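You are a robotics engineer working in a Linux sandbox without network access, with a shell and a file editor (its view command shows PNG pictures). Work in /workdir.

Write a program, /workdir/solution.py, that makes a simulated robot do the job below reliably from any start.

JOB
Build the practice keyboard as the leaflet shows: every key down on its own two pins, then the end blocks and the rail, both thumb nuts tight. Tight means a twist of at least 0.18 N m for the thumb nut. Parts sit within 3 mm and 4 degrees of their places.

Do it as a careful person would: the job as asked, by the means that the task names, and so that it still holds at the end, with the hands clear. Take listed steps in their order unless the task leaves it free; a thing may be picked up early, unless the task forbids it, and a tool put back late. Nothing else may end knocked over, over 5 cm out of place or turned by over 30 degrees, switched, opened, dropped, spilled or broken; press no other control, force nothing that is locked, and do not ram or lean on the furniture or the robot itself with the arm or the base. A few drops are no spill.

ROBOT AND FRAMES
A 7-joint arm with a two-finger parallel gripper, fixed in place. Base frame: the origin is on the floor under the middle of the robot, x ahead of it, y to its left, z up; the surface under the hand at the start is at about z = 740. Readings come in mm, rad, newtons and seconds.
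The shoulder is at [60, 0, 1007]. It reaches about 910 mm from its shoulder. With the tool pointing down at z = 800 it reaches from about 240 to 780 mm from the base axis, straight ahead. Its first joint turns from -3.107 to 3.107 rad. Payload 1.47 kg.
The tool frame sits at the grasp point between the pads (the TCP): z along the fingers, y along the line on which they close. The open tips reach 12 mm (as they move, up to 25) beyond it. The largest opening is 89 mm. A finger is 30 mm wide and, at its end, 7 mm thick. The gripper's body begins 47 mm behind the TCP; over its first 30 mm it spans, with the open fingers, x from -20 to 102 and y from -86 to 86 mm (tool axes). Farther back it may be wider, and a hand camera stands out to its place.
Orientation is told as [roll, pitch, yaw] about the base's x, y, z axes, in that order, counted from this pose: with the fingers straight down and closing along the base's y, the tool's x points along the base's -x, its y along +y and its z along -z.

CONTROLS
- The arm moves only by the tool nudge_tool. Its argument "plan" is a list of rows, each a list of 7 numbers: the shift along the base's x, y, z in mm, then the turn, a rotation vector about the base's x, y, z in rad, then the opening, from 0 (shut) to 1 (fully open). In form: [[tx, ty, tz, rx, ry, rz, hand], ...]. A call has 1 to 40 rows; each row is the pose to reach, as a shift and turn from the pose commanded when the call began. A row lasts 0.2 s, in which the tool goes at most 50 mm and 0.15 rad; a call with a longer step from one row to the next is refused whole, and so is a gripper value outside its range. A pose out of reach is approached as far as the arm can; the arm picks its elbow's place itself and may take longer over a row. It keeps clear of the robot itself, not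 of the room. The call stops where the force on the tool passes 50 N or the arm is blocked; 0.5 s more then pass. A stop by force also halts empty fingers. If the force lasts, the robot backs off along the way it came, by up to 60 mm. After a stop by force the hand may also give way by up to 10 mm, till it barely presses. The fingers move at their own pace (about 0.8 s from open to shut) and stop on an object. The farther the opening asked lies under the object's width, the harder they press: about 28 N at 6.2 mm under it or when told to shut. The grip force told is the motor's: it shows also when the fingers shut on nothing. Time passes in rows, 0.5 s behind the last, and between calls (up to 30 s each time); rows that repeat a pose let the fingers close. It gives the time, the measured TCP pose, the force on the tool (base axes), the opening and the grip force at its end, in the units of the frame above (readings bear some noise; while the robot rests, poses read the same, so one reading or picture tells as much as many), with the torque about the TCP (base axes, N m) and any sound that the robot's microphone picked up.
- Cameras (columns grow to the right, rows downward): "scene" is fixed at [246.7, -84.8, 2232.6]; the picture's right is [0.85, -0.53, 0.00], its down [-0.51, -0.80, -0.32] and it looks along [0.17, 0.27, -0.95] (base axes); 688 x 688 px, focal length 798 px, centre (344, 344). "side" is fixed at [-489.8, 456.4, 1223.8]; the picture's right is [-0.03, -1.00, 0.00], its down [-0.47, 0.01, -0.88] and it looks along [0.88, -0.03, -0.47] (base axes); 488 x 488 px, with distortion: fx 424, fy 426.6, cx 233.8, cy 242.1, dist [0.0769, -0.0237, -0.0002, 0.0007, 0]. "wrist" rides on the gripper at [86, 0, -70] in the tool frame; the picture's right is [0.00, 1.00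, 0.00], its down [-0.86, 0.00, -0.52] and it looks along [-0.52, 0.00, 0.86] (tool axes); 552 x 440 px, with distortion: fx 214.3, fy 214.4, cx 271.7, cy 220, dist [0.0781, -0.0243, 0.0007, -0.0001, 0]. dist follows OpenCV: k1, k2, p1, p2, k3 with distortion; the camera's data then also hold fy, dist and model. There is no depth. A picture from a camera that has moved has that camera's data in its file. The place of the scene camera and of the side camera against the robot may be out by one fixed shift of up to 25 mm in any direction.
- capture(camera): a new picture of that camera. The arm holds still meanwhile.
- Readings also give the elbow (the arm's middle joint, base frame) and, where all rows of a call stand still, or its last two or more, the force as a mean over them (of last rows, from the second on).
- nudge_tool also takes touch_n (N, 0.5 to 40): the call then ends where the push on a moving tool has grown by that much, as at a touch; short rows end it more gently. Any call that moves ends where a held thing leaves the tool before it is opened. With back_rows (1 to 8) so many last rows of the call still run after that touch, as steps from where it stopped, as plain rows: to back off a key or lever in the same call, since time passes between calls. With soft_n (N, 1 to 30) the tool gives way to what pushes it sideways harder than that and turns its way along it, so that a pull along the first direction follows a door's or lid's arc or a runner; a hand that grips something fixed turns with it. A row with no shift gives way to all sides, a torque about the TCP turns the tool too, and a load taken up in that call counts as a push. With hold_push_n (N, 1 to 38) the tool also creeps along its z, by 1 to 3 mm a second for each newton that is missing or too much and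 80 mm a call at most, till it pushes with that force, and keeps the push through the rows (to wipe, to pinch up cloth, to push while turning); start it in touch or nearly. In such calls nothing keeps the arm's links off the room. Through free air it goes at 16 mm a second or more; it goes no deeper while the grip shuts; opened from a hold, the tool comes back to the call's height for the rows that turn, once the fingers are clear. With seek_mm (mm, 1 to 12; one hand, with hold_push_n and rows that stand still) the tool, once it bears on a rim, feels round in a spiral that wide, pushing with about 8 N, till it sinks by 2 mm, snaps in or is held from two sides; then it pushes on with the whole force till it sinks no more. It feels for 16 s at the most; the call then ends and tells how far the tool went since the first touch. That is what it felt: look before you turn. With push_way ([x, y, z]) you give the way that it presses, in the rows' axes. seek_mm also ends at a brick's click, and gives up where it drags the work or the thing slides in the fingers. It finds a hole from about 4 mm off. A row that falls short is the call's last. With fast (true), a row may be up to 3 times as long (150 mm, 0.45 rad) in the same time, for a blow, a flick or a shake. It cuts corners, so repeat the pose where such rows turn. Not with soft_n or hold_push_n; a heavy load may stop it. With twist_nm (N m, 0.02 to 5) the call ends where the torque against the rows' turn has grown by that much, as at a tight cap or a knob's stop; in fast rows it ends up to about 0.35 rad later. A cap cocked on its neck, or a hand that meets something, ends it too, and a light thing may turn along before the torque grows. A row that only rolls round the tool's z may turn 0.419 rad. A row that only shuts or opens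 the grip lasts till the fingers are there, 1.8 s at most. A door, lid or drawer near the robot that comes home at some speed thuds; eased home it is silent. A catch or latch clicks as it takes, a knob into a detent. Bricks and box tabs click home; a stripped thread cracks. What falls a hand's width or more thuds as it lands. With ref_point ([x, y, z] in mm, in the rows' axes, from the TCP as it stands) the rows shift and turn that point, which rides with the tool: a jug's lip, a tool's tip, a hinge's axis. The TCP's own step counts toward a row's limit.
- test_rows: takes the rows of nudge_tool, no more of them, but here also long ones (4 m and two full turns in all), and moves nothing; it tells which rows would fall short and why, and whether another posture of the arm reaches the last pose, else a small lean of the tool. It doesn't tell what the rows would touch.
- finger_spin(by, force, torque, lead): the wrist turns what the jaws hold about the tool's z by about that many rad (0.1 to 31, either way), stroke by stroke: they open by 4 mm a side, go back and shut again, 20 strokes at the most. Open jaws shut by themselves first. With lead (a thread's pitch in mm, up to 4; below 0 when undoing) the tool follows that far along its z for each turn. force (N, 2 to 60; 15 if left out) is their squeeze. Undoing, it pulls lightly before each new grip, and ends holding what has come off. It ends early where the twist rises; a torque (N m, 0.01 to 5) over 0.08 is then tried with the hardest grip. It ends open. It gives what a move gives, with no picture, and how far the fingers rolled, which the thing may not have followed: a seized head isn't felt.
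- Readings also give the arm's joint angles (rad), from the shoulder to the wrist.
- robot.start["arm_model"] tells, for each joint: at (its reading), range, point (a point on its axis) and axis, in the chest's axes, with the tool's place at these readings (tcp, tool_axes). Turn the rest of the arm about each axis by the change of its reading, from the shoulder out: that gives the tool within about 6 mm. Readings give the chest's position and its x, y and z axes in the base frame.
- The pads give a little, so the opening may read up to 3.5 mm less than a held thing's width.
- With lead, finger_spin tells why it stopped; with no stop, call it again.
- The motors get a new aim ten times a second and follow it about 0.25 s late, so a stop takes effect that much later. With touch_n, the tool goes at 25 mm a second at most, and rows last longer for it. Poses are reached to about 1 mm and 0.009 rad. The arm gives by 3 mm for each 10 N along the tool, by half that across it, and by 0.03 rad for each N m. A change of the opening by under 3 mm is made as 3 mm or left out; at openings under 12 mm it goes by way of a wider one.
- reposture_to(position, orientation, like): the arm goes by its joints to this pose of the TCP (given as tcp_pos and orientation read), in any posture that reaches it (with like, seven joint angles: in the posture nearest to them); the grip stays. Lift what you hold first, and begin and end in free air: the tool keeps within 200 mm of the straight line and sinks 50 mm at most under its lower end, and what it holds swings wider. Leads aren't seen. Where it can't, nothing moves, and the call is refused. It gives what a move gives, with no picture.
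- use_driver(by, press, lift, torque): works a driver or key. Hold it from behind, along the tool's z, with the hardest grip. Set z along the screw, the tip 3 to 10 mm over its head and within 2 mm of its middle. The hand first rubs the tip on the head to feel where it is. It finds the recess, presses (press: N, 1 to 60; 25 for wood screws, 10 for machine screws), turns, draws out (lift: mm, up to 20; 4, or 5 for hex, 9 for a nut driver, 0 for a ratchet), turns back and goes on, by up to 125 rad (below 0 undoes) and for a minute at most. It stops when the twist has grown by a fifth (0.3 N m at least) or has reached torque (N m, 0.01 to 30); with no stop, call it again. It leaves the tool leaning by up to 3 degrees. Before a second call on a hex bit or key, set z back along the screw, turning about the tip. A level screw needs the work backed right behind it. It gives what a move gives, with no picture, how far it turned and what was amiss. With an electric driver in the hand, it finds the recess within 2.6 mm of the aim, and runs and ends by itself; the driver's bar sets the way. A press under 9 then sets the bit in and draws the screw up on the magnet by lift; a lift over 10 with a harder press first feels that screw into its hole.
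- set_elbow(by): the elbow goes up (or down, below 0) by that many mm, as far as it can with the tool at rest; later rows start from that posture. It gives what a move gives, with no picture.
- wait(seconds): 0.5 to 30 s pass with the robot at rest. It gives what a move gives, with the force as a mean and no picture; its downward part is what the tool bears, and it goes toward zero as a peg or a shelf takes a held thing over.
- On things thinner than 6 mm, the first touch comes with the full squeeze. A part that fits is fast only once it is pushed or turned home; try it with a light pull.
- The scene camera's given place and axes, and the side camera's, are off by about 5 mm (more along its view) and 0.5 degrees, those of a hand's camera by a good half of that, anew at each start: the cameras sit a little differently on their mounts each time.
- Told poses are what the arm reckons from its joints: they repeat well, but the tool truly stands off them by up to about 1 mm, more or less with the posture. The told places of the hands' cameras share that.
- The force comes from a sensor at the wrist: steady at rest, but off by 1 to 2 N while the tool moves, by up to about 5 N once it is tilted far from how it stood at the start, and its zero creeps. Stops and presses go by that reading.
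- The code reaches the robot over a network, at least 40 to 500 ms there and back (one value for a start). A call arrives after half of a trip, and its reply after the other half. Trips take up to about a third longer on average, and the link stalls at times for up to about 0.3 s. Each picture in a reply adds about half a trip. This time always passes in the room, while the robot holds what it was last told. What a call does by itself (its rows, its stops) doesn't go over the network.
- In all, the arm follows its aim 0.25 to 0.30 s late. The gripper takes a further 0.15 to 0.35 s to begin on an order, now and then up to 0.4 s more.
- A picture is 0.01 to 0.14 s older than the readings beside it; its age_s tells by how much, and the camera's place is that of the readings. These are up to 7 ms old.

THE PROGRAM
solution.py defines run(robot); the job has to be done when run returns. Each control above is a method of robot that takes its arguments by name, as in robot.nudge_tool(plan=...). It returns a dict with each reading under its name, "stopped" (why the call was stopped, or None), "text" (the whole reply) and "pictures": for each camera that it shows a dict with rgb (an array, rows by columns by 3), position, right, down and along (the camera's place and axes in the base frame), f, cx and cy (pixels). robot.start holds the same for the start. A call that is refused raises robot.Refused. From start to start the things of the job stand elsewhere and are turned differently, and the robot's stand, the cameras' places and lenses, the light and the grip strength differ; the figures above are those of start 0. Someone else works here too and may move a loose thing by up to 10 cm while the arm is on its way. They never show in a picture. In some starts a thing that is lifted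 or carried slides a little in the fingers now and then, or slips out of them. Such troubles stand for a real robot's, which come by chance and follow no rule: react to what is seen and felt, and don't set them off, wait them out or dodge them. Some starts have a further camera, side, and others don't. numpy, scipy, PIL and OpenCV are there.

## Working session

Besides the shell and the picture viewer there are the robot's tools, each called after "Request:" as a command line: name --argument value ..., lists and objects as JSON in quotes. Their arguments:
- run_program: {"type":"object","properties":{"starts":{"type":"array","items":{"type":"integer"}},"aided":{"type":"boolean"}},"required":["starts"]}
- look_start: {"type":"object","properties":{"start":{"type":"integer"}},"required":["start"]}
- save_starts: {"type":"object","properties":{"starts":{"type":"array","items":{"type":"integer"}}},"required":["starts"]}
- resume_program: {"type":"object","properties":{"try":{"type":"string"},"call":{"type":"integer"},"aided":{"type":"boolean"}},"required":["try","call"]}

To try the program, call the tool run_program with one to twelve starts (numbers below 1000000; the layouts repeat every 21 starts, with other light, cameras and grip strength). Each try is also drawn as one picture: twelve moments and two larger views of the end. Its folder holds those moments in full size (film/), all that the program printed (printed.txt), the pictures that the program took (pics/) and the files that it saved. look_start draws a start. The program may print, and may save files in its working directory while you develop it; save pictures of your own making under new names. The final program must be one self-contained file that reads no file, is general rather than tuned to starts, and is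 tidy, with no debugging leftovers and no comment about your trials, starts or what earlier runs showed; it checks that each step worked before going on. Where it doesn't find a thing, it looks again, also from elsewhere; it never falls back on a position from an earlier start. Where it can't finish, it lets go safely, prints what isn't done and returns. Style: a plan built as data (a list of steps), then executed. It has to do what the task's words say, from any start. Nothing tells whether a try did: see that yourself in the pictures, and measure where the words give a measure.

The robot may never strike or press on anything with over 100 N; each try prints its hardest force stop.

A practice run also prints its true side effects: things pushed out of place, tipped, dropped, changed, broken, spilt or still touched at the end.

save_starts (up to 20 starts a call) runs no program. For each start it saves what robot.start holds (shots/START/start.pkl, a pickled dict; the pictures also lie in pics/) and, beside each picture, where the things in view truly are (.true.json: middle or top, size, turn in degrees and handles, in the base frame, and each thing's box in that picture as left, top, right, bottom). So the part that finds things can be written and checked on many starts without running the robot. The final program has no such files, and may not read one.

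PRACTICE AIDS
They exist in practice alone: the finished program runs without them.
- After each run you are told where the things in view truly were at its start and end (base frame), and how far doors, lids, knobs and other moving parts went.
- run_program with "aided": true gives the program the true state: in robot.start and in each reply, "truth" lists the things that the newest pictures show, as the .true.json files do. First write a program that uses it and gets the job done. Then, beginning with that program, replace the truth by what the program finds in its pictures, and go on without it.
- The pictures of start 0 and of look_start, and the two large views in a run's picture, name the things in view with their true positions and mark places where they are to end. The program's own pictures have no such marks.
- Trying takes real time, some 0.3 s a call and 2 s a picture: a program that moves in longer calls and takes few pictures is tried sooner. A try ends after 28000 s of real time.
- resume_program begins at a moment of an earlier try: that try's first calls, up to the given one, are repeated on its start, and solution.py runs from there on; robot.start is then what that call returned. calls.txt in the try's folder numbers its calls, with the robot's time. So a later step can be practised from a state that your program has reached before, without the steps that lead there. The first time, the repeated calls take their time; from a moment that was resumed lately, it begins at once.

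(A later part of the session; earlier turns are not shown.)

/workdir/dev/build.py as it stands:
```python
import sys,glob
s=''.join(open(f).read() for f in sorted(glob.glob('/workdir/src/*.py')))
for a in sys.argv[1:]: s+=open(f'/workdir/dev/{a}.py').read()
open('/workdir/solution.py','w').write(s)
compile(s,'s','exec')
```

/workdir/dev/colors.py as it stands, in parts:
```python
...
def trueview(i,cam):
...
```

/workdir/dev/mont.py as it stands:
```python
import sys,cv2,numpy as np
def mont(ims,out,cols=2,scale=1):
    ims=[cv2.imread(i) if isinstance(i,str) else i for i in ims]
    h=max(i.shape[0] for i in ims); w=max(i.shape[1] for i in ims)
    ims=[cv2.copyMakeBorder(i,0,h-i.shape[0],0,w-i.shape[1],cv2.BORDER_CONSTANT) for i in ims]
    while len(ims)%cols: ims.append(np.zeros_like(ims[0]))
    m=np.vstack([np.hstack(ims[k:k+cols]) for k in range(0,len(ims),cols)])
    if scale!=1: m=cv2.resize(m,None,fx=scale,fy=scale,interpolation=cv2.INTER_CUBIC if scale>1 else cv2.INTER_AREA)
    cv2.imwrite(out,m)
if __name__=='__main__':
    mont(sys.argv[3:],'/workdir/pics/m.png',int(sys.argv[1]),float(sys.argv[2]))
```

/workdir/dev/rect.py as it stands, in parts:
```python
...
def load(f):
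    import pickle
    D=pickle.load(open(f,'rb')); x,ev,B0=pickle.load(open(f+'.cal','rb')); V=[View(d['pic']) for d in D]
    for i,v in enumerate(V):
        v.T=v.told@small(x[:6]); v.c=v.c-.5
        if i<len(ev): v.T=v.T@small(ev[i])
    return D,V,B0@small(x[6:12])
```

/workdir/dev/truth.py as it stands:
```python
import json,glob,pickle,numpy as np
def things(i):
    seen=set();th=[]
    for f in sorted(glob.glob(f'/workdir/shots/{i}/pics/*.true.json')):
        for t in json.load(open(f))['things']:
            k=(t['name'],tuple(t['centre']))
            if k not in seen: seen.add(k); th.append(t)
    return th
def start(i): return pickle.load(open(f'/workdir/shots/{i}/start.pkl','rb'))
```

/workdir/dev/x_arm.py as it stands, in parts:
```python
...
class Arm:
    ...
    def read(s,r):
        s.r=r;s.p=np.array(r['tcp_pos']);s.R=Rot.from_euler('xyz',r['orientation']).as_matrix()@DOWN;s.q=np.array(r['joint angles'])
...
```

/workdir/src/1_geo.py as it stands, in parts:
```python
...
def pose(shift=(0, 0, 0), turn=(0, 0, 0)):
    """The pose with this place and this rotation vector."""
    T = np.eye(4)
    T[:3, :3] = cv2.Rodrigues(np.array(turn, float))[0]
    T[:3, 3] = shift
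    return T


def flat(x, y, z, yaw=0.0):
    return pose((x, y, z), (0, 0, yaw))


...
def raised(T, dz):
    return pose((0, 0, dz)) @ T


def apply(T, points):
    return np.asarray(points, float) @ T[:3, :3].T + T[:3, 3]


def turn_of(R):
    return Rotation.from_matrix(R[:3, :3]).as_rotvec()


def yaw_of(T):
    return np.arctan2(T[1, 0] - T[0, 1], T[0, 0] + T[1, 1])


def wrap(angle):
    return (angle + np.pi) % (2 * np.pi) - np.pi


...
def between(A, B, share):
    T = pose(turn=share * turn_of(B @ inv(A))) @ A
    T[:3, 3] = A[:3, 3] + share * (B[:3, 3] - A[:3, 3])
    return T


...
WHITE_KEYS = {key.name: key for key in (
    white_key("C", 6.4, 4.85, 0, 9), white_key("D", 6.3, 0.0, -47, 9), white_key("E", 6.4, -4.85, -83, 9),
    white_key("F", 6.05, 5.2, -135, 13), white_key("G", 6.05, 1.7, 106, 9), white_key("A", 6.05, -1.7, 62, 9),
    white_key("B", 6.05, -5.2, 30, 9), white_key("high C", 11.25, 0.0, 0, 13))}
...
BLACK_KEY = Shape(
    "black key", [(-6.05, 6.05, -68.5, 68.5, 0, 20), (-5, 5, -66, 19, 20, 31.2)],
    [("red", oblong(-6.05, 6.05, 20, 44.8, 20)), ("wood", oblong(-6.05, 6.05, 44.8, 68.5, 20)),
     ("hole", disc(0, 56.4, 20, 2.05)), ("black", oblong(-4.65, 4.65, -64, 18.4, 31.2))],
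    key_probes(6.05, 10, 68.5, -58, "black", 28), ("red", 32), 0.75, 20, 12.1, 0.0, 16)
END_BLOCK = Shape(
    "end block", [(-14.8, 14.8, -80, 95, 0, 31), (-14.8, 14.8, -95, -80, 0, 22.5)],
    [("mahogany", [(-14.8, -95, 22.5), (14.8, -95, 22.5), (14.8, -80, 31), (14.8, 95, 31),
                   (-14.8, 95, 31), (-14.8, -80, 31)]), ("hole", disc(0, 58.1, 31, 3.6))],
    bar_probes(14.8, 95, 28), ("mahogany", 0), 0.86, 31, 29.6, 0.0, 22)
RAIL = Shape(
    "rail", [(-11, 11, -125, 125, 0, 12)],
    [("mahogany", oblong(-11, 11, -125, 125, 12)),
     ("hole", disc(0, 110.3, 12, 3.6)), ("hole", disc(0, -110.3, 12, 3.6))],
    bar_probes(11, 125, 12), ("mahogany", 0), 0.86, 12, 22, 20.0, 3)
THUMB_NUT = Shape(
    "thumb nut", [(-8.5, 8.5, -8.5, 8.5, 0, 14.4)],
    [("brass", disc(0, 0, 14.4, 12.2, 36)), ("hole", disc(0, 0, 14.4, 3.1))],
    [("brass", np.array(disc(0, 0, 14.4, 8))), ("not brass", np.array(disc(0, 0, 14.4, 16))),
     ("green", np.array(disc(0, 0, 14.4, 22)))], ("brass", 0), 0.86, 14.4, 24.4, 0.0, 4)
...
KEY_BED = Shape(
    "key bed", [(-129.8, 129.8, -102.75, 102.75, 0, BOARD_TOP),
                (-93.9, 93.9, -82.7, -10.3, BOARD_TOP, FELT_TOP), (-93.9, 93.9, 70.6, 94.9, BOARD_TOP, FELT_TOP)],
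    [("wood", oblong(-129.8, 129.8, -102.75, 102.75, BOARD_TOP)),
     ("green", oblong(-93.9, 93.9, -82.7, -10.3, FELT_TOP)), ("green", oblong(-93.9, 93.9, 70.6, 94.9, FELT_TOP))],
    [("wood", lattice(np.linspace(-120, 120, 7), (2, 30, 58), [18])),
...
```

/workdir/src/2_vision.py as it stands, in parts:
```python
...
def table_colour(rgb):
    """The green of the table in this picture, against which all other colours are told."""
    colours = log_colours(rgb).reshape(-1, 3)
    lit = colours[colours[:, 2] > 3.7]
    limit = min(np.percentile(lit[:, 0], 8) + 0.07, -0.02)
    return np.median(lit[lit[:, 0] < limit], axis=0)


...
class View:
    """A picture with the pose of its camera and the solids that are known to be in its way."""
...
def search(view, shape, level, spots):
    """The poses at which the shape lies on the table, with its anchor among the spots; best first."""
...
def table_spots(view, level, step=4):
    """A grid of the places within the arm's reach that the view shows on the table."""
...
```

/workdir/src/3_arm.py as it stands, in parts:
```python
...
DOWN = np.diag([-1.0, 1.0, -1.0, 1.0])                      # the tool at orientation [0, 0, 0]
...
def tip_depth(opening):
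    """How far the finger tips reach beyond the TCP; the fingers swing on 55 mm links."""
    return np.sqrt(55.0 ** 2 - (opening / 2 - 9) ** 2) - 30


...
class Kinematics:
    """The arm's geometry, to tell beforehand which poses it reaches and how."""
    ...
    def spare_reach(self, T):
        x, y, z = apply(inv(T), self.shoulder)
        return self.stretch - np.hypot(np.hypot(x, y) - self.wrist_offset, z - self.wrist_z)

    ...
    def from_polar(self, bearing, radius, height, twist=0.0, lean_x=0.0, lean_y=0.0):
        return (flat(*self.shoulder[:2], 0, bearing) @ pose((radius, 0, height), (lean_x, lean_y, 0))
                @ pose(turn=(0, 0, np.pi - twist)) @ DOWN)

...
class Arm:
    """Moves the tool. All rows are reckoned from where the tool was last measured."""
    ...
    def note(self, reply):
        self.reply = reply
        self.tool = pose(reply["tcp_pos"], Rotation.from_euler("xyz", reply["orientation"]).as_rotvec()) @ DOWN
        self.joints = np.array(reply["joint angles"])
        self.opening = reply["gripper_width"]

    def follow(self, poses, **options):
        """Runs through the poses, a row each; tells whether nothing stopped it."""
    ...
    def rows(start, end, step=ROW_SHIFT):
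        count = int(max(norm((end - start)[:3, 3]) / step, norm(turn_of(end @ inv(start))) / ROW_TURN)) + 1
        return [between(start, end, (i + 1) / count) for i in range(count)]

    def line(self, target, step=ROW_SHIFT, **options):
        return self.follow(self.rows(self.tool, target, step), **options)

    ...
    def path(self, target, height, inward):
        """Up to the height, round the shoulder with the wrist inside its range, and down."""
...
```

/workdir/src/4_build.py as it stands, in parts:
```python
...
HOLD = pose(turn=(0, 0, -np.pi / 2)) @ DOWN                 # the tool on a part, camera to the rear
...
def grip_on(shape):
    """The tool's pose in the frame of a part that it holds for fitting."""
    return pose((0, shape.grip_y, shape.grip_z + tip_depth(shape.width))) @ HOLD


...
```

View /workdir/pics/m.png

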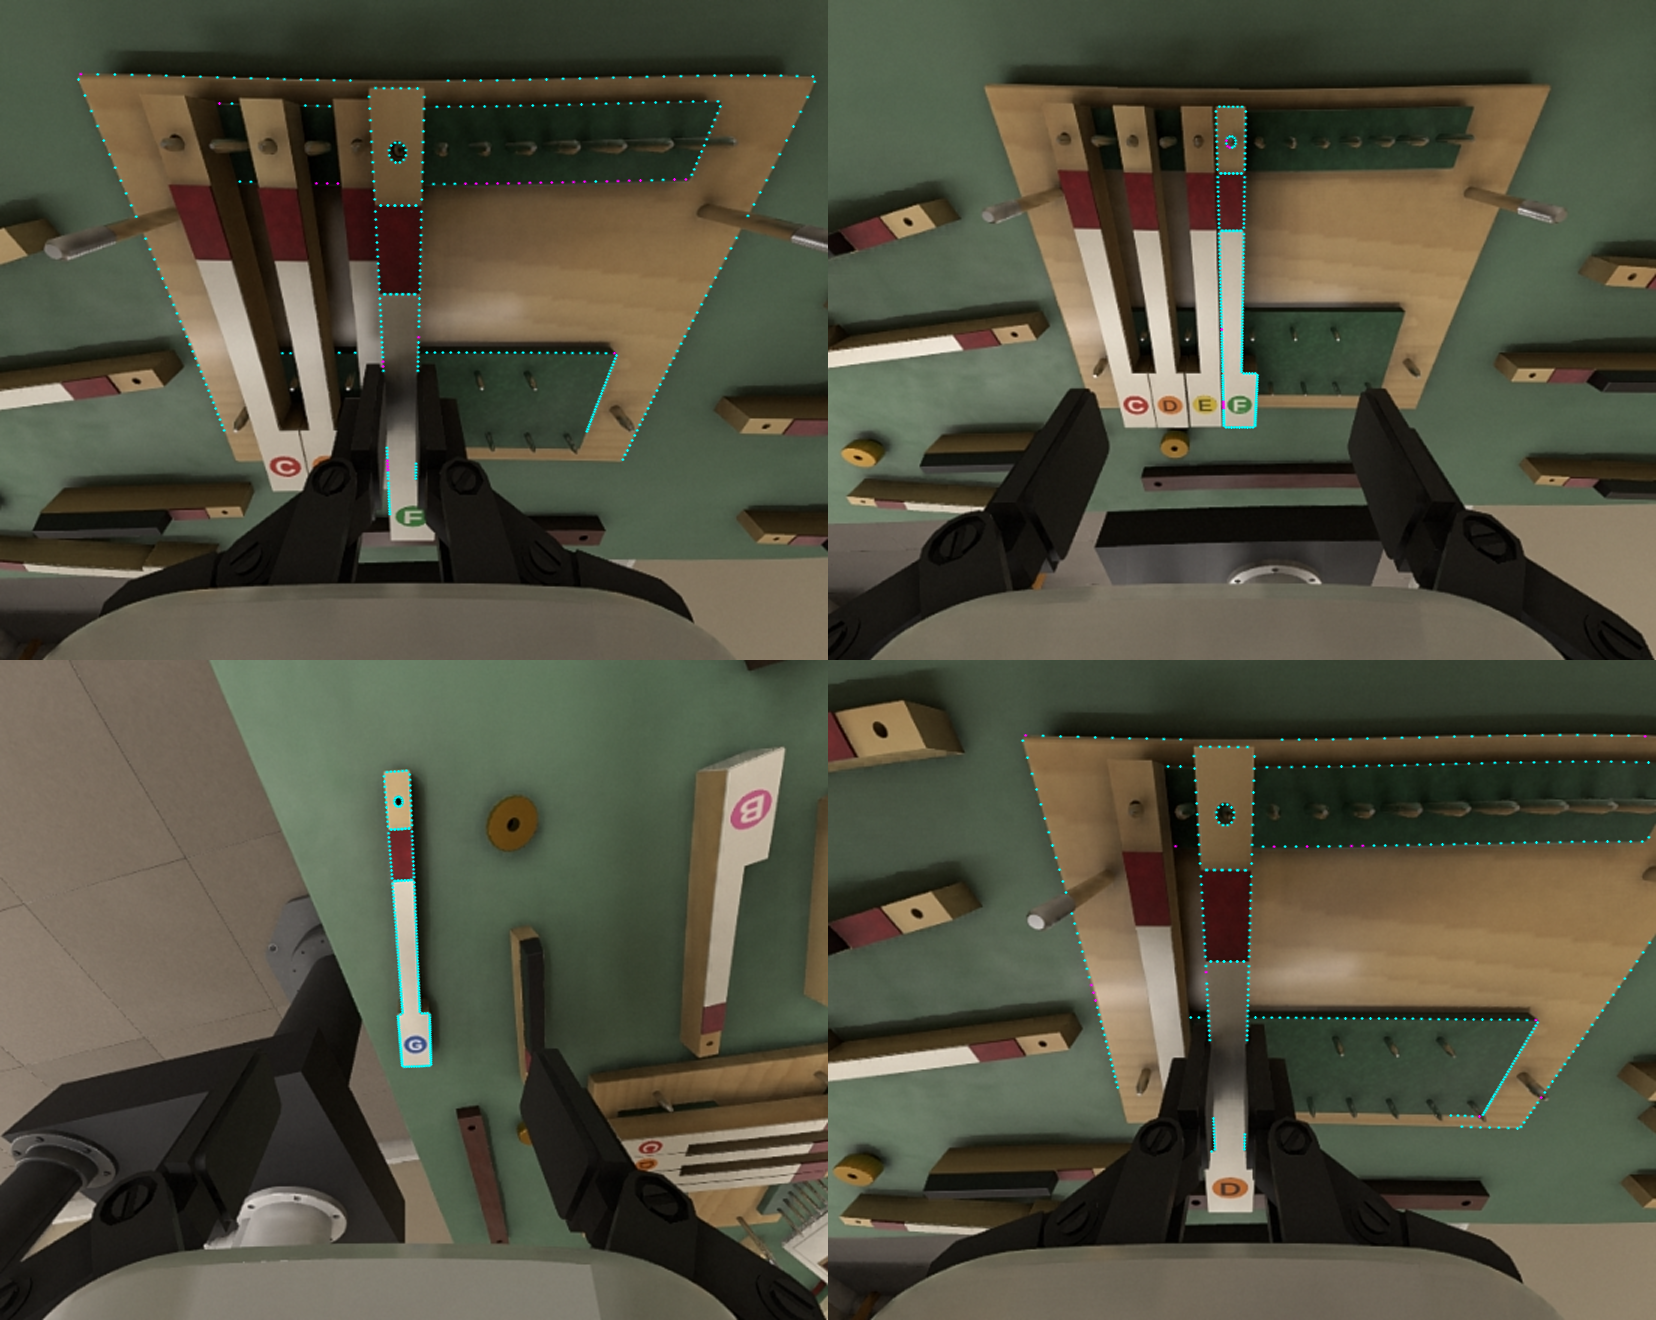

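```bash
cd /workdir; cat dev/colors.py | head -30; cat dev/t_detect.py; python3 -c "
import sys; sys.path.insert(0,'dev')
from truth import *
for t in things(2): print(t)
" | cut -c1-260
```

```text
import sys; sys.path.insert(0,'/workdir/dev')
from x_vis import *
from truth import *
import itertools
def trueview(i,cam):
    v=View(start(i)['pictures'][cam]); th=[t for t in json.load(open(f'/workdir/shots/{i}/pics/000_{cam}.true.json'))['things'] if 'box' in t]
    h,w=v.rgb.shape[:2]; th=[t for t in th if min(t['box'])>2 and t['box'][2]<w-3 and t['box'][3]<h-3 and t['name']!='key bed']
    if cam=='wrist':
        M=np.array([[0,-.8559,-.5172],[1,0,0],[0,-.5172,.8559]]); v.told[:3,3]=start(i)['tcp_pos']+v.told[:3,:3]@M.T@[86.25,0,-70]
    C=[app(pose(rz(np.radians(t['yaw'])),t['centre']),np.array(list(itertools.product((-.5,.5),repeat=3)))*t['size']) for t in th]
    def res(x):
        v.T=v.told@small(x); r=[]
        for t,c in zip(th,C):
            uv=v.proj(c); r+=list((uv.min(0)+uv.max(0))/2-(np.array(t['box'][:2])+t['box'][2:])/2)
        return np.r_[r,x/[15,15,15,1,1,1]]
    x=least_squares(res,np.zeros(6),loss='soft_l1').x; res(x); return v,th,x
def feats(v):
    L=np.log(cv2.GaussianBlur(v.img,(0,0),.6)+6); F=np.dstack([L[...,0]-L[...,1],L[...,2]-L[...,1],L[...,1]])
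    g=(F[...,0]<-.1)&(F[...,1]<-.1)&(F[...,2]>3.8); ref=np.median(F[g],0); return F-ref,ref
if __name__=='__main__':
  S={}
  TC={'red':-5,'ora':0,'yel':5,'gre':-5,'blu':-1.7,'pur':1.7,'pin':5,'wid':0}
  for cam in('scene','wrist'):
    S={};X=[];refs=[]
    for i in range(40):
        v,th,x=trueview(i,cam);X.append(x);F,ref=feats(v);refs.append(ref)
        for t in th:
            T=pose(rz(np.radians(t['yaw'])),[*t['centre'][:2],740]);n=t['name'][:3]
            if cam=='wrist' and np.linalg.norm(T[:3,3]-v.T[:3,3])>480: continue
            if n in TC: P=dict(ivory=[TC[n],0,20],red=[TC[n],58,20],wood=[TC[n],76,20],table=[30,0,0]);P['dot_'+n]=[5.5,-73,20]
import sys,time; sys.path.insert(0,'/workdir/dev')
exec(open('/workdir/src/1_geo.py').read()+open('/workdir/src/2_vision.py').read())
from truth import *
from mont import mont
import colors
NM={'red':'C','ora':'D','yel':'E','gre':'F','blu':'G','pur':'A','pin':'B','wid':'high C','bla':'black key','end':'end block','key':'key bed'}
ims=[];dots={}
for i in map(int,sys.argv[1:]):
    s=start(i);p=s['pictures']['scene'];t0=time.time()
    v=View(p,colors.trueview(i,'scene')[0].T,table_colour(p['rgb']))
    g=lattice(np.arange(-300,1100,4),np.arange(-1100,1100,4));r=norm(g-(60,0),axis=1);g=g[(r<950)&(r>180)]
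    gr=g[v.chance_at('green',np.c_[g,np.full(len(g),740)])>.9]
    im=p['rgb'][:,:,::-1].copy();o=[];th=things(i)
    m=(v.chance['green']>.8).astype(np.uint8);m=cv2.morphologyEx(m,cv2.MORPH_OPEN,np.ones((7,7)));n,l,st,_=cv2.connectedComponentsWithStats(m)
    big=np.isin(l,[k for k in range(1,n) if st[k,4]>.15*st[1:,4].max()]);hull=cv2.convexHull(np.argwhere(big)[:,::-1].astype(np.int32));m=cv2.fillConvexPoly(np.zeros(m.shape,np.float32),hull,1)
    g=g[sample(m,v.project(np.c_[g,np.full(len(g),740)]))>.5]
    for sh in (KEY_BED,WHITE_KEY,BLACK_KEY,END_BLOCK,RAIL,THUMB_NUT):
        hits=search(v,sh,740,g,.8);o.append(sh.name[0])
        for sc,T in hits:
            k=name_white_key(v,T) if sh is WHITE_KEY else sh
            near=min(th,key=lambda t:norm(np.array(t['centre'][:2])-T[:2,3]));d=norm(np.array(near['centre'][:2])-T[:2,3])
            bad=sh not in(RAIL,THUMB_NUT) and (NM[near['name'][:3]]!=k.name or d>20)
            if bad or sc<.87: o.append('%.2f'%sc+('!%s/%s/%d'%(k.name[:6],near['name'][:3],d) if bad else ''))
            else:o.append('.')
            if sh is WHITE_KEY and d<10:
                kk=WHITE_KEYS.get(NM[near['name'][:3]])
                if kk: x=kk.dot[0];dots.setdefault(kk.name,[]).append(sample(v.colours,v.project(apply(T,np.array(disc(x,-73,20,6)+disc(x,-73,20,4))))).mean(0))
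            for b in k.boxes: cv2.polylines(im,[v.project(apply(T,oblong(*b[:4],b[5]))).round().astype(np.int32)],True,(0,0,255) if bad else (255,255,0))
    sc,L=find_leaflet(v,740,g[(g%24==(12,4)).all(1)]);o.append('leaf %.2f'%sc)
    cv2.polylines(im,[v.project(apply(L,[(-212,0,0),(212,0,0),(212,152,260),(-212,152,260)])).round().astype(np.int32)],True,(255,0,255),2)
    print(i,''.join(x if x=='.' else ' '+x for x in o),'t%.1f'%(time.time()-t0));ims.append(im)
for k,d in dots.items():d=np.array(d)-(.22,.13,0);h=np.degrees(np.arctan2(d[:,1],d[:,0]));print(k,np.percentile(h,[10,50,90]).round(),end=' ')
mont(ims[:12],'/workdir/pics/m.png',4,.6)
{'name': 'key bed', 'centre': [536.0, 87.0, 776.0], 'size': [260.0, 206.0, 72.0], 'yaw': -86.0, 'tilt': 0, 'foot_top_z': [740.0, 812.0], 'box': [294, 279, 455, 429]}
{'name': 'red dot piano key', 'centre': [472.0, 382.0, 750.0], 'size': [22.0, 190.0, 20.0], 'yaw': -171.0, 'tilt': 0, 'foot_top_z': [740.0, 760.0], 'box': [206, 260, 288, 311]}
{'name': 'orange dot piano key', 'centre': [590.0, -166.0, 750.0], 'size': [22.0, 190.0, 20.0], 'yaw': 0.0, 'tilt': 0, 'foot_top_z': [740.0, 760.0], 'box': [449, 377, 534, 446]}
{'name': 'yellow dot piano key', 'centre': [456.0, -165.0, 750.0], 'size': [22.0, 190.0, 20.0], 'yaw': 2.0, 'tilt': 0, 'foot_top_z': [740.0, 760.0], 'box': [481, 486, 493, 499]}
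{'name': 'green dot piano key', 'centre': [514.0, 544.0, 750.0], 'size': [22.0, 190.0, 20.0], 'yaw': 89.0, 'tilt': 0, 'foot_top_z': [740.0, 760.0], 'box': [173, 195, 240, 264]}
{'name': 'blue dot piano key', 'centre': [379.0, 308.0, 750.0], 'size': [22.0, 190.0, 20.0], 'yaw': 2.0, 'tilt': 0, 'foot_top_z': [740.0, 760.0], 'box': [205, 312, 282, 375]}
{'name': 'purple dot piano key', 'centre': [501.0, -196.0, 750.0], 'size': [22.0, 190.0, 20.0], 'yaw': 1.0, 'tilt': 0, 'foot_top_z': [740.0, 760.0], 'box': [438, 421, 521, 491]}
{'name': 'pink dot piano key', 'centre': [557.0, 408.0, 750.0], 'size': [22.0, 190.0, 20.0], 'yaw': 171.0, 'tilt': 0, 'foot_top_z': [740.0, 760.0], 'box': [233, 217, 294, 288]}
{'name': 'wide red dot piano key', 'centre': [736.0, -203.0, 750.0], 'size': [22.0, 190.0, 20.0], 'yaw': 93.0, 'tilt': 0, 'foot_top_z': [740.0, 760.0], 'box': [516, 327, 578, 408]}
{'name': 'black piano key', 'centre': [518.0, 252.0, 755.0], 'size': [12.0, 138.0, 31.0], 'yaw': -90.0, 'tilt': 0, 'foot_top_z': [740.0, 771.0], 'box': [283, 282, 331, 336]}
{'name': 'black piano key', 'centre': [712.0, 303.0, 755.0], 'size': [12.0, 138.0, 31.0], 'yaw': 168.0, 'tilt': 0, 'foot_top_z': [740.0, 771.0], 'box': [327, 203, 370, 256]}
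{'name': 'black piano key', 'centre': [392.0, -320.0, 755.0], 'size': [12.0, 138.0, 31.0], 'yaw': -158.0, 'tilt': 0, 'foot_top_z': [740.0, 771.0], 'box': [457, 528, 532, 558]}
{'name': 'black piano key', 'centre': [730.0, -47.0, 755.0], 'size': [12.0, 138.0, 31.0], 'yaw': 0.0, 'tilt': 0, 'foot_top_z': [740.0, 771.0], 'box': [455, 299, 513, 346]}
{'name': 'black piano key', 'centre': [543.0, -139.0, 755.0], 'size': [12.0, 138.0, 31.0], 'yaw': -4.0, 'tilt': 0, 'foot_top_z': [740.0, 771.0], 'box': [436, 393, 494, 442]}
{'name': 'end block', 'centre': [739.0, 545.0, 755.0], 'size': [30.0, 190.0, 31.0], 'yaw': -111.0, 'tilt': 0, 'foot_top_z': [740.0, 771.0], 'box': [232, 131, 314, 184]}
{'name': 'end block', 'centre': [675.0, -412.0, 755.0], 'size': [30.0, 190.0, 31.0], 'yaw': -87.0, 'tilt': 0, 'foot_top_z': [740.0, 771.0], 'box': [585, 412, 654, 502]}
```

```bash
cd /workdir; cat > dev/t_far.py <<'EOF'
import sys,glob; sys.path.insert(0,'/workdir/dev')
exec(''.join(open(f).read() for f in sorted(glob.glob('/workdir/src/*.py'))))
from truth import *
import colors
NM={'red':'C','ora':'D','yel':'E','gre':'F','blu':'G','pur':'A','pin':'B','wid':'high C','bla':'black key','end':'end block'}
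SH={s.name:s for s in [*WHITE_KEYS.values(),BLACK_KEY,END_BLOCK,RAIL,THUMB_NUT,KEY_BED]}
def layout(i):
    s=start(i);p=s['pictures']['scene']
    v=View(p,colors.trueview(i,'scene')[0].T,table_colour(p['rgb'])); spots=table_spots(v,740)
    parts=[];other=[]
    for t in things(i):
        T=flat(*t['centre'][:2],740,np.radians(t['yaw']))
        if t['name']=='key bed': bed=T
        elif t['name'][:3] in NM and ('key' in t['name'] or 'block' in t['name']):
            sh=SH[NM[t['name'][:3]]]
            if sh.dot: T=T@flat(-sh.dot[0],0,0)
            parts.append((sh,T))
        else: other.append(t)
    for sh in (RAIL,THUMB_NUT): parts+=[(sh,T) for _,T in search(v,sh,740,spots)]
    return s,v,spots,bed,parts,other
if __name__=='__main__':
  for i in range(21):
    s,v,spots,bed,parts,other=layout(i); K=Kinematics(s); out=[]
    for sh,T in parts:
        if max(K.spare_reach(T@flat(0,0,0,a)@grip_on(sh)) for a in ((0,np.pi) if sh is RAIL else (0,)))>10: continue
        rad=T[:2,3]-K.shoulder[:2]; r=norm(rad); best=None
        for mis in np.radians([0,5,10,15,20,25,30,40,50,60]):
          for lean in np.radians(np.arange(0,66,5)):
            for flip in (0,np.pi):
              for sg in(-1,1):
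                gy=-max(sh.half_length-18,0); z=3+tip_depth(sh.width)*np.cos(lean)+15*np.sin(lean)
                G=T@flat(0,0,0,flip)@flat(0,gy,z,sg*mis)@pose((0,-0,0),(lean,0,0))@HOLD
                if best is None and K.spare_reach(G)>10: best=(round(np.degrees(mis)),round(np.degrees(lean)))
        ang=np.degrees(np.arccos(abs(T[:2,1]@rad)/r))
        out.append(f"{sh.name[:5]} r{r:.0f} a{ang:.0f} {best}")
    print(i,len(parts),'; '.join(out),[t['name'] for t in other])
EOF
python3 dev/t_far.py
```

```text
0 18 F r749 a43 (0, 0); black r805 a89 (40, 60); end b r757 a53 (0, 0); end b r751 a38 (0, 0) []
1 18 black r730 a63 (0, 0); end b r785 a65 (5, 30) []
2 17 black r719 a53 (0, 0); end b r871 a60 (25, 55); end b r740 a37 (0, 0) []
3 16 F r721 a23 (0, 0) []
4 18 black r741 a50 (0, 0); black r769 a33 (0, 5); end b r805 a12 (0, 5); end b r777 a21 (0, 0) []
5 18 F r733 a31 (0, 0); end b r793 a83 (40, 35) []
6 17 black r794 a62 (5, 40); end b r741 a45 (0, 0); end b r830 a76 (40, 40); thumb r794 a28 (0, 25) []
7 18 end b r717 a67 (0, 0) []
8 17 C r760 a30 (0, 0); black r716 a66 (0, 0); end b r857 a32 (0, 25) []
9 17 D r754 a42 (0, 0); high  r717 a29 (0, 0) []
10 18 C r722 a16 (0, 0); F r749 a21 (0, 0); end b r778 a43 (0, 5) []
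11 18 D r759 a66 (0, 15) []
12 17 B r765 a69 (5, 25); black r738 a8 (0, 0); black r763 a74 (10, 30) []
13 17 high  r801 a1 (0, 5); black r741 a68 (0, 10); end b r787 a48 (0, 10) []
14 18 E r746 a49 (0, 0); black r732 a32 (0, 0); end b r854 a32 (0, 25) []
15 17 black r852 a18 (0, 25); end b r755 a89 (30, 35) []
16 16  []
17 17  []
18 17 black r742 a24 (0, 0) []
19 18 B r782 a41 (0, 5); black r723 a41 (0, 0); end b r815 a40 (0, 15) []
20 17 F r815 a7 (0, 10); black r763 a36 (0, 5); end b r727 a83 (10, 10) []
```

```bash
cd /workdir; cat > dev/x_servo.py <<'EOF'

def run(robot):
    arm=Arm(robot); K=arm.kinematics; rng=np.random.default_rng(0)
    def err(T): 
        d=apply(arm.tool,(83,0,0))-apply(T,(83,0,0)); return np.r_[d[:2],100*wrap(yaw_of(arm.tool@DOWN)-yaw_of(T@DOWN))]
    for pol in ((0.2,450,900,0.3),(0.6,600,900,1.8)):
        T0=K.from_polar(*pol); arm.follow(arm.path(T0,900,0))
        for name,off in (('plain',None),('up3',(0,0,3,0,0,0)),('mix',(0,1.5,3,0,0,1.5)),('mix2',(1.5,1.5,3,1,1,1.5)),('big',(3,3,5,1.5,1.5,3))):
            R=[];D=[]
            for k in range(7):
                T=pose(np.r_[rng.normal(0,.7,2),0])@T0@pose(turn=(0,0,rng.normal(0,.005)))
                if off is None: arm.follow([T,T])
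                else:
                    A=pose(turn=np.array(off[3:])/100)@T; A[:3,3]=T[:3,3]+off[:3]
                    arm.follow([A,A,T,T])
                if k: R.append(err(T))
            e0=err(T); arm.line(raised(T,-6),1.2,touch_n=6); e1=err(T); arm.line(raised(T,-20),1.2,touch_n=6); e2=err(T)
            print(pol[1],name,'rms',np.sqrt((np.array(R)**2).mean(0)).round(2),'max',np.abs(R).max(0).round(2),'descent',(e1-e0).round(2),(e2-e0).round(2))
EOF
python3 dev/build.py x_servo
```

```text
(no output)
```

Request:
run_program --starts '[16]'

```text
start 16: the program ran to its end; ended at 149 s after 92 calls; force stops 0; side effects: none; picture: runs/006_start16/film.png
truly, at the start (base frame, mm): key bed middle [496.0, 19.0, 776.0], turned -92.0 degrees; red dot piano key middle [409.0, 281.0, 750.0], turned 177.0 degrees; orange dot piano key middle [240.0, -169.0, 750.0], turned 6.0 degrees; yellow dot piano key middle [361.0, -290.0, 750.0], turned -12.0 degrees; green dot piano key middle [596.0, 269.0, 750.0], turned -176.0 degrees; blue dot piano key middle [284.0, 306.0, 750.0], turned -12.0 degrees; purple dot piano key middle [487.0, -282.0, 750.0], turned -6.0 degrees; pink dot piano key middle [470.0, 265.0, 750.0], turned -174.0 degrees; wide red dot piano key middle [437.0, -479.0, 750.0], turned 117.0 degrees; black piano key middle [354.0, 229.0, 755.0], turned 178.0 degrees; black piano key middle [534.0, 263.0, 755.0], turned -167.0 degrees; black piano key middle [298.0, -296.0, 755.0], turned -5.0 degrees; black piano key middle [567.0, -244.0, 755.0], turned -26.0 degrees; black piano key middle [423.0, -231.0, 755.0], turned -2.0 degrees; end block middle [538.0, 455.0, 755.0], turned 121.0 degrees; end block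 middle [609.0, -421.0, 755.0], turned -28.0 degrees
truly, at the end (base frame, mm): key bed middle [496.0, 19.0, 776.0], turned -92.0 degrees; red dot piano key middle [409.0, 281.0, 750.0], turned 177.0 degrees; orange dot piano key middle [240.0, -169.0, 750.0], turned 6.0 degrees; yellow dot piano key middle [361.0, -290.0, 750.0], turned -12.0 degrees; green dot piano key middle [596.0, 269.0, 750.0], turned -176.0 degrees; blue dot piano key middle [284.0, 306.0, 750.0], turned -12.0 degrees; purple dot piano key middle [487.0, -282.0, 750.0], turned -6.0 degrees; pink dot piano key middle [470.0, 265.0, 750.0], turned -174.0 degrees; wide red dot piano key middle [437.0, -479.0, 750.0], turned 117.0 degrees; black piano key middle [354.0, 229.0, 755.0], turned 178.0 degrees; black piano key middle [534.0, 263.0, 755.0], turned -167.0 degrees; black piano key middle [298.0, -296.0, 755.0], turned -5.0 degrees; black piano key middle [567.0, -244.0, 755.0], turned -26.0 degrees; black piano key middle [423.0, -231.0, 755.0], turned -2.0 degrees; end block middle [538.0, 455.0, 755.0], turned 121.0 degrees; end block middle [609.0, -421.0, 755.0], turned -28.0 degrees
450 plain rms [0.47 0.69 0.33] max [0.82 1.2  0.52] descent [ 0.  -0.4  0. ] [-0.53  1.34  0.9 ]
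450 up3 rms [0.4  0.36 0.3 ] max [0.55 0.58 0.44] descent [-0.31  0.52 -0.1 ] [-0.51  0.22 -0.1 ]
450 mix rms [0.29 0.46 0.34] max [0.51 0.8  0.57] descent [-0.2 -0.2  0. ] [0.4 0.7 0. ]
450 mix2 rms [0.34 0.42 0.37] max [0.56 0.68 0.81] descent [ 0.17 -0.14  0.8 ] [-0.22  0.63  1.  ]
450 big rms [0.39 0.31 0.11] max [0.83 0.46 0.16] descent [0.51 0.98 0.1 ] [-0.09  0.48  0.1 ]
600 plain rms [0.37 0.37 0.41] max [0.57 0.51 0.68] descent [-0.65 -1.13 -1.1 ] [-0.1 -0.  -0. ]
600 up3 rms [0.54 0.59 0.22] max [0.86 1.04 0.32] descent [ 0.89 -0.82  0.9 ] [ 0.4 -0.1 -0. ]
600 mix rms [0.41 0.3  0.28] max [0.63 0.51 0.5 ] descent [ 0.56  0.79 -0.7 ] [ 0.01  0.12 -0.9 ]
600 mix2 rms [0.48 0.4  0.28] max [1.09 0.81 0.5 ] descent [-1.05 -0.63 -1.1 ] [-0.05  0.44 -0.2 ]
600 big rms [0.32 0.29 0.28] max [0.6  0.56 0.52] descent [-0.44 -0.01 -0.7 ] [-0.72  0.73  0.1 ]
```

```bash
cd /workdir; cat > dev/x_servo.py <<'EOF'

def run(robot):
    arm=Arm(robot); K=arm.kinematics
    T0=K.from_polar(0.6,560,900,1.3); arm.follow(arm.path(T0,900,0)); j0=arm.joints.copy(); T0=arm.tool.copy(); cum=np.zeros(6)
    def go(name,d,n=1,still=0,**o):
        d=np.array(d,float); cum[:]+=d
        arm.note(robot.nudge_tool(plan=[[*(d*(i+1)/n),1.0] for i in range(n)]+[[*d,1.0]]*still,**o))
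        print(name,'e',np.round((arm.tool-T0)[:3,3]-cum[:3],1),np.round(1000*(turn_of(arm.tool@inv(T0))-cum[3:])).astype(int),'j',np.round(1000*(arm.joints-j0)).astype(int))
    for k in range(2): go('still',[0]*6,2)
    for k in range(6): go('yaw+2',[0,0,0,0,0,.002])
    for k in range(6): go('yaw-2',[0,0,0,0,0,-.002])
    for k in range(6): go('down3',[0,0,-3,0,0,0],3)
    for k in range(5): go('y+.3',[-.18,.24,0,0,0,0])
    for k in range(5): go('y-.3',[.18,-.24,0,0,0,0])
    for k in range(5): go('down3 yaw+1',[0,0,-3,0,0,.001],3)
    for k in range(3): go('down3 touch',[0,0,-3,0,0,0],3,touch_n=6)
EOF
python3 dev/build.py x_servo
```

```text
(no output)
```

Request:
run_program --starts '[16]'

```text
start 16: the program ran to its end; ended at 44 s after 39 calls; force stops 0; side effects: none; picture: runs/007_start16/film.png
truly, at the start (base frame, mm): key bed middle [496.0, 19.0, 776.0], turned -92.0 degrees; red dot piano key middle [409.0, 281.0, 750.0], turned 177.0 degrees; orange dot piano key middle [240.0, -169.0, 750.0], turned 6.0 degrees; yellow dot piano key middle [361.0, -290.0, 750.0], turned -12.0 degrees; green dot piano key middle [596.0, 269.0, 750.0], turned -176.0 degrees; blue dot piano key middle [284.0, 306.0, 750.0], turned -12.0 degrees; purple dot piano key middle [487.0, -282.0, 750.0], turned -6.0 degrees; pink dot piano key middle [470.0, 265.0, 750.0], turned -174.0 degrees; wide red dot piano key middle [437.0, -479.0, 750.0], turned 117.0 degrees; black piano key middle [354.0, 229.0, 755.0], turned 178.0 degrees; black piano key middle [534.0, 263.0, 755.0], turned -167.0 degrees; black piano key middle [298.0, -296.0, 755.0], turned -5.0 degrees; black piano key middle [567.0, -244.0, 755.0], turned -26.0 degrees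; black piano key middle [423.0, -231.0, 755.0], turned -2.0 degrees; end block middle [538.0, 455.0, 755.0], turned 121.0 degrees; end block middle [609.0, -421.0, 755.0], turned -28.0 degrees
truly, at the end (base frame, mm): key bed middle [496.0, 19.0, 776.0], turned -92.0 degrees; red dot piano key middle [409.0, 281.0, 750.0], turned 177.0 degrees; orange dot piano key middle [240.0, -169.0, 750.0], turned 6.0 degrees; yellow dot piano key middle [361.0, -290.0, 750.0], turned -12.0 degrees; green dot piano key middle [596.0, 269.0, 750.0], turned -176.0 degrees; blue dot piano key middle [284.0, 306.0, 750.0], turned -12.0 degrees; purple dot piano key middle [487.0, -282.0, 750.0], turned -6.0 degrees; pink dot piano key middle [470.0, 265.0, 750.0], turned -174.0 degrees; wide red dot piano key middle [437.0, -479.0, 750.0], turned 117.0 degrees; black piano key middle [354.0, 229.0, 755.0], turned 178.0 degrees; black piano key middle [534.0, 263.0, 755.0], turned -167.0 degrees; black piano key middle [298.0, -296.0, 755.0], turned -5.0 degrees; black piano key middle [567.0, -244.0, 755.0], turned -26.0 degrees; black piano key middle [423.0, -231.0, 755.0], turned -2.0 degrees; end block middle [538.0, 455.0, 755.0], turned 121.0 degrees; end block middle [609.0, -421.0, 755.0], turned -28.0 degrees
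still e [ 0.  -0.1  0. ] [0 0 2] j [0 0 0 1 0 0 0]
still e [ 0.  -0.1  0. ] [0 0 2] j [0 0 0 1 0 0 0]
yaw+2 e [ 0.  -0.1  0. ] [0 0 0] j [0 0 0 1 0 0 0]
yaw+2 e [ 0.  -0.1  0. ] [ 0  0 -2] j [0 0 0 1 0 0 0]
yaw+2 e [ 0.  -0.1  0. ] [ 0  0 -4] j [0 0 0 1 0 0 0]
yaw+2 e [ 0.  -0.1  0. ] [ 0  0 -6] j [0 0 0 1 0 0 0]
yaw+2 e [ 1.2  0.4 -0.1] [0 0 1] j [ 2 -3  0 -4 -3  3 -9]
yaw+2 e [ 1.2  0.3 -0.1] [ 0  0 -1] j [ 2 -3  0 -4 -3  3 -9]
yaw-2 e [ 1.2  0.3 -0.1] [0 0 1] j [ 2 -3  0 -4 -3  3 -9]
yaw-2 e [ 1.2  0.3 -0.1] [0 0 3] j [ 2 -3  0 -4 -3  3 -9]
yaw-2 e [ 1.2  0.3 -0.1] [0 0 5] j [ 2 -3  0 -4 -3  3 -9]
yaw-2 e [ 1.2  0.3 -0.2] [-2  1 -2] j [ 3 -3 -2 -4 -2  1  0]
yaw-2 e [ 1.2  0.3 -0.1] [0 0 0] j [ 2 -3  0 -4 -2  1  0]
yaw-2 e [ 1.2  0.3 -0.1] [0 0 2] j [ 2 -3  0 -4 -2  1  0]
down3 e [1.1 0.5 0. ] [0 0 2] j [ 3 -7 -3  0 -7 -4  1]
down3 e [ 1.2  0.3 -0.1] [-2  1  2] j [  5 -10  -7   3 -10  -9   3]
down3 e [ 1.   0.1 -0.6] [-2  1  2] j [  7 -16 -10   7 -16 -16   7]
down3 e [ 0.8  0.4 -0.1] [-2  1  2] j [  7 -17 -12  12 -19 -21  10]
down3 e [ 0.9  0.4 -0.7] [-2  1  2] j [ 10 -23 -16  15 -24 -28  14]
down3 e [ 0.9  0.6 -0.3] [-2  1  2] j [ 10 -26 -19  17 -30 -33  15]
y+.3 e [ 1.2  0.4 -0.1] [0 0 2] j [ 10 -26 -19  17 -30 -33  15]
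y+.3 e [ 1.4  0.1 -0.1] [0 0 2] j [ 10 -26 -19  17 -28 -33  15]
y+.3 e [ 1.3  0.8 -0.2] [0 0 2] j [ 14 -28 -19  15 -30 -32  17]
y+.3 e [ 0.4  0.1 -0.2] [0 0 2] j [ 10 -26 -17  21 -28 -33  19]
y+.3 e [ 0.6 -0.1 -0.2] [0 0 2] j [ 10 -26 -17  21 -28 -33  19]
y-.3 e [ 0.4  0.1 -0.2] [0 0 2] j [ 10 -26 -17  21 -28 -33  19]
y-.3 e [ 0.2  0.4 -0.2] [0 0 2] j [ 10 -26 -17  21 -28 -33  19]
y-.3 e [ 0.1  0.5 -0.2] [0 0 2] j [ 10 -26 -17  21 -28 -33  19]
y-.3 e [ 1.3  0.1 -0.3] [-2  1  2] j [ 10 -28 -17  17 -30 -33  15]
y-.3 e [ 1.1  0.4 -0.3] [0 0 2] j [ 10 -28 -17  17 -30 -33  15]
down3 yaw+1 e [ 1.   0.4 -0.7] [-2  1  1] j [ 12 -31 -21  21 -35 -39  19]
down3 yaw+1 e [ 1.1  0.5 -0.5] [0 0 0] j [ 14 -36 -24  22 -38 -44  21]
down3 yaw+1 e [ 0.5  0.5 -0.6] [ 0  0 -1] j [ 15 -40 -28  28 -44 -51  26]
down3 yaw+1 e [ 0.5  0.3 -0.4] [-2  1 -2] j [ 17 -43 -31  31 -49 -56  28]
down3 yaw+1 e [0.6 0.5 0. ] [-2  1 -3] j [ 19 -47 -33  33 -52 -61  29]
down3 touch e [ 0.7  0.3 -0.6] [-2  1 -3] j [ 21 -52 -38  36 -58 -67  33]
down3 touch e [0.6 0.2 0.1] [-2  1 -3] j [ 21 -56 -40  38 -61 -72  35]
down3 touch e [ 0.8  0.4 -0.5] [-2  1 -3] j [ 24 -61 -45  40 -68 -79  38]
```

```bash
cd /workdir; cat > dev/x_servo.py <<'EOF'

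def run(robot):
    import pickle
    arm=Arm(robot); K=arm.kinematics; rng=np.random.default_rng(1); log=[]
    cmd=arm.tool.copy()
    def to(T,n=1,**o):
        nonlocal cmd
        P=Arm.rows(cmd,T) if n==1 else [between(cmd,T,(i+1)/n) for i in range(n)]
        arm.note(robot.nudge_tool(plan=[[*map(float,(p-cmd)[:3,3]),*map(float,turn_of(p@inv(cmd))),1.0] for p in P],**o)); cmd=T
        log.append((cmd,arm.tool,arm.joints,arm.reply['orientation']))
    log.append((cmd,arm.tool,arm.joints,arm.reply['orientation']))
    T0=K.from_polar(0.6,560,930,1.3); to(T0)
    for k in range(25): to(pose(rng.normal(0,8,3))@T0@pose(turn=(0,0,rng.normal(0,.05))))
    for k in range(25): to(pose(rng.normal(0,8,3))@T0@pose(turn=rng.normal(0,.05,3)))
    to(T0)
    for k in range(30): to(pose((.2,0,0))@cmd)
    for k in range(30): to(cmd@pose(turn=(0,0,.001)))
    for k in range(20): to(cmd@pose(turn=(0,0,-.001)))
    for k in range(20): to(pose((0,0,-.5))@cmd)
    pickle.dump(log,open('log.pkl','wb'))
EOF
python3 dev/build.py x_servo
```

```text
(no output)
```

Request:
run_program --starts '[16]'

```text
start 16: the program ran to its end; ended at 125 s after 152 calls; force stops 0; side effects: none; picture: runs/008_start16/film.png
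truly, at the start (base frame, mm): key bed middle [496.0, 19.0, 776.0], turned -92.0 degrees; red dot piano key middle [409.0, 281.0, 750.0], turned 177.0 degrees; orange dot piano key middle [240.0, -169.0, 750.0], turned 6.0 degrees; yellow dot piano key middle [361.0, -290.0, 750.0], turned -12.0 degrees; green dot piano key middle [596.0, 269.0, 750.0], turned -176.0 degrees; blue dot piano key middle [284.0, 306.0, 750.0], turned -12.0 degrees; purple dot piano key middle [487.0, -282.0, 750.0], turned -6.0 degrees; pink dot piano key middle [470.0, 265.0, 750.0], turned -174.0 degrees; wide red dot piano key middle [437.0, -479.0, 750.0], turned 117.0 degrees; black piano key middle [354.0, 229.0, 755.0], turned 178.0 degrees; black piano key middle [534.0, 263.0, 755.0], turned -167.0 degrees; black piano key middle [298.0, -296.0, 755.0], turned -5.0 degrees; black piano key middle [567.0, -244.0, 755.0], turned -26.0 degrees; black piano key middle [423.0, -231.0, 755.0], turned -2.0 degrees; end block middle [538.0, 455.0, 755.0], turned 121.0 degrees; end block middle [609.0, -421.0, 755.0], turned -28.0 degrees
truly, at the end (base frame, mm): key bed middle [496.0, 19.0, 776.0], turned -92.0 degrees; red dot piano key middle [409.0, 281.0, 750.0], turned 177.0 degrees; orange dot piano key middle [240.0, -169.0, 750.0], turned 6.0 degrees; yellow dot piano key middle [361.0, -290.0, 750.0], turned -12.0 degrees; green dot piano key middle [596.0, 269.0, 750.0], turned -176.0 degrees; blue dot piano key middle [284.0, 306.0, 750.0], turned -12.0 degrees; purple dot piano key middle [487.0, -282.0, 750.0], turned -6.0 degrees; pink dot piano key middle [470.0, 265.0, 750.0], turned -174.0 degrees; wide red dot piano key middle [437.0, -479.0, 750.0], turned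 117.0 degrees; black piano key middle [354.0, 229.0, 755.0], turned 178.0 degrees; black piano key middle [534.0, 263.0, 755.0], turned -167.0 degrees; black piano key middle [298.0, -296.0, 755.0], turned -5.0 degrees; black piano key middle [567.0, -244.0, 755.0], turned -26.0 degrees; black piano key middle [423.0, -231.0, 755.0], turned -2.0 degrees; end block middle [538.0, 455.0, 755.0], turned 121.0 degrees; end block middle [609.0, -421.0, 755.0], turned -28.0 degrees
```

```bash
cd /workdir; cat > dev/x_an.py <<'EOF'
import pickle,glob
exec(open('/workdir/src/1_geo.py').read())
np.set_printoptions(linewidth=200,suppress=True)
L=pickle.load(open(sorted(glob.glob('/workdir/runs/*/log.pkl'))[-1],'rb'))
E=np.array([np.r_[(m-c)[:3,3],1000*turn_of(m@inv(c))] for c,m,j,o in L]);O=np.degrees([o for *_,o in L]);P=np.array([m[:3,3] for c,m,j,o in L])
print('start',O[0]);print('yaw',O[2:27,2].round(1));print('err mean',E[2:27].mean(0).round(2),'sd',E[2:27].std(0).round(2));print('roll',O[27:52,0].round(1));print('pitch',O[27:52,1].round(1));print('yaw',O[27:52,2].round(1));print(E[27:52].mean(0).round(2),E[27:52].std(0).round(2))
print('x',P[52:83,0].round(1));print('y',P[52:83,1].round(1))
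print('yaw',O[83:133,2].round(1));print('x',P[83:133,0].round(1));print('z',P[133:,2].round(1));print('x',P[133:,0].round(1));print('y',P[133:,1].round(1))
EOF
python3 dev/x_an.py
```

```text
start [ 0.         -0.11459156 -0.11459156]
yaw [73.2 67.3 67.4 67.4 69.9 66.3 70.2 72.5 67.1 69.1 71.9 70.9 71.4 71.9 69.9 72.1 66.8 69.8 66.5 70.5 71.9 69.  68.3 73.1 65.7]
err mean [  -35.65  -113.69    73.99    -0.92     0.73 -1239.39] sd [ 0.49  0.91  0.82  2.84  1.81 11.94]
roll [-3.7  2.3  2.4  8.4  2.1  0.5  3.9  1.1  3.4  6.  -1.9  0.3  0.8  2.8  4.3  2.7 -4.   3.5  1.3  1.2  2.2 -0.6  3.9  0.   0.8]
pitch [-0.9 -0.5 -0.4  2.3 -2.  -0.9  2.6  1.1  0.7 -2.2  0.   0.3 -2.6 -1.1 -1.3  7.6  4.3 -0.6  1.8  0.4 -0.2  2.4 -1.8  1.  -1.6]
yaw [65.7 66.6 65.5 65.3 68.1 69.2 62.5 65.7 69.2 66.4 64.9 66.6 69.8 58.6 66.2 71.6 61.  61.2 68.3 66.7 68.1 65.4 64.4 71.1 65.9]
[  -34.68  -111.52    72.85   -36.52    12.45 -1273.95] [ 0.31  0.36  0.36 54.21 55.21  4.58]
x [487.6 487.5 487.4 488.5 488.5 488.5 488.5 488.5 489.5 489.5 489.5 489.5 489.5 490.4 490.4 490.4 490.4 490.4 491.7 491.6 491.6 491.6 491.6 492.6 492.5 492.5 492.5 492.5 493.7 493.7 493.7]
y [204.7 204.7 204.7 204.8 204.7 204.7 204.7 204.7 205.  205.  205.  205.  205.  205.2 205.2 205.2 205.2 205.2 204.3 204.4 204.4 204.4 204.4 204.7 204.7 204.7 204.7 204.7 204.7 204.6 204.6]
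yaw [66.8 66.8 66.8 66.3 66.3 66.3 66.3 66.3 66.3 66.3 66.3 66.3 65.8 65.8 65.8 65.8 65.8 65.8 65.8 65.8 65.3 65.3 65.3 65.3 65.3 65.3 65.3 65.3 64.8 64.8 64.8 64.8 64.8 65.3 65.3 65.3 65.3 65.3 65.3
 65.3 65.3 65.9 65.8 65.8 65.8 65.8 65.8 65.8 65.8 65.8]
x [493.7 493.7 493.7 493.7 493.7 493.7 493.7 493.7 493.7 493.7 493.7 493.7 493.7 493.7 493.7 493.7 493.7 493.7 493.7 493.7 493.7 493.7 493.7 493.7 493.7 493.7 493.7 493.7 493.7 493.7 493.7 493.7 493.7
 493.7 493.7 493.7 493.7 493.7 493.7 493.7 493.7 493.7 493.7 493.7 493.7 493.7 493.7 493.7 493.7 493.7]
z [1002.4 1001.4 1001.5 1000.2 1000.3  999.3  999.4  998.3  998.4  997.2  997.3  996.4  996.5  995.5  995.5  994.4  994.4  993.2  993.2  992.2]
x [493.7 493.6 493.6 493.6 493.6 493.6 493.6 493.5 493.5 493.5 493.5 493.5 493.5 493.5 493.5 493.4 493.4 493.5 493.5 493.5]
y [204.6 204.6 204.7 204.7 204.8 204.7 204.8 204.5 204.6 204.7 204.8 204.7 204.7 204.4 204.5 204.5 204.6 204.7 204.8 204.7]
```

```bash
cd /workdir; cat > dev/x_servo.py <<'EOF'

def run(robot):
    np.set_printoptions(linewidth=200,suppress=True)
    arm=Arm(robot); K=arm.kinematics; rng=np.random.default_rng(1)
    T0=K.from_polar(0.6,560,930,1.3); arm.follow(arm.path(T0,900,0)); cmd=arm.tool.copy(); T0=cmd.copy()
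    def to(P,**o):
        nonlocal cmd
        arm.note(robot.nudge_tool(plan=[[*map(float,(p-cmd)[:3,3]),*map(float,turn_of(p@inv(cmd))),1.0] for p in P],**o)); cmd=P[-1]
        return np.r_[(arm.tool-cmd)[:3,3],1000*turn_of(arm.tool@inv(cmd))]
    for name,off,still in (('3mm 2cr',(3,3,3,0,0,2),0),('3mm 2cr still',(3,3,3,0,0,2),2),('6mm 5cr',(6,6,6,0,0,5),0),('12mm 10cr',(12,12,12,0,0,10),0),('yaw only 4',(0,0,0,0,0,4),0)):
        E=[]
        for k in range(12):
            T=pose(np.r_[rng.normal(0,1.5,2),0])@T0@pose(turn=(0,0,rng.normal(0,.01)))
            A=pose(turn=np.array(off[3:])/100)@T; A[:3,3]=T[:3,3]+off[:3]
            E.append(to([between(cmd,A,.5),A,A,T]+[T]*still))
        E=np.array(E);print(name,'mean',E.mean(0).round(2),'sd',E.std(0).round(2),'yaw',E[:,5].round().astype(int))
EOF
python3 dev/build.py x_servo
```

```text
(no output)
```

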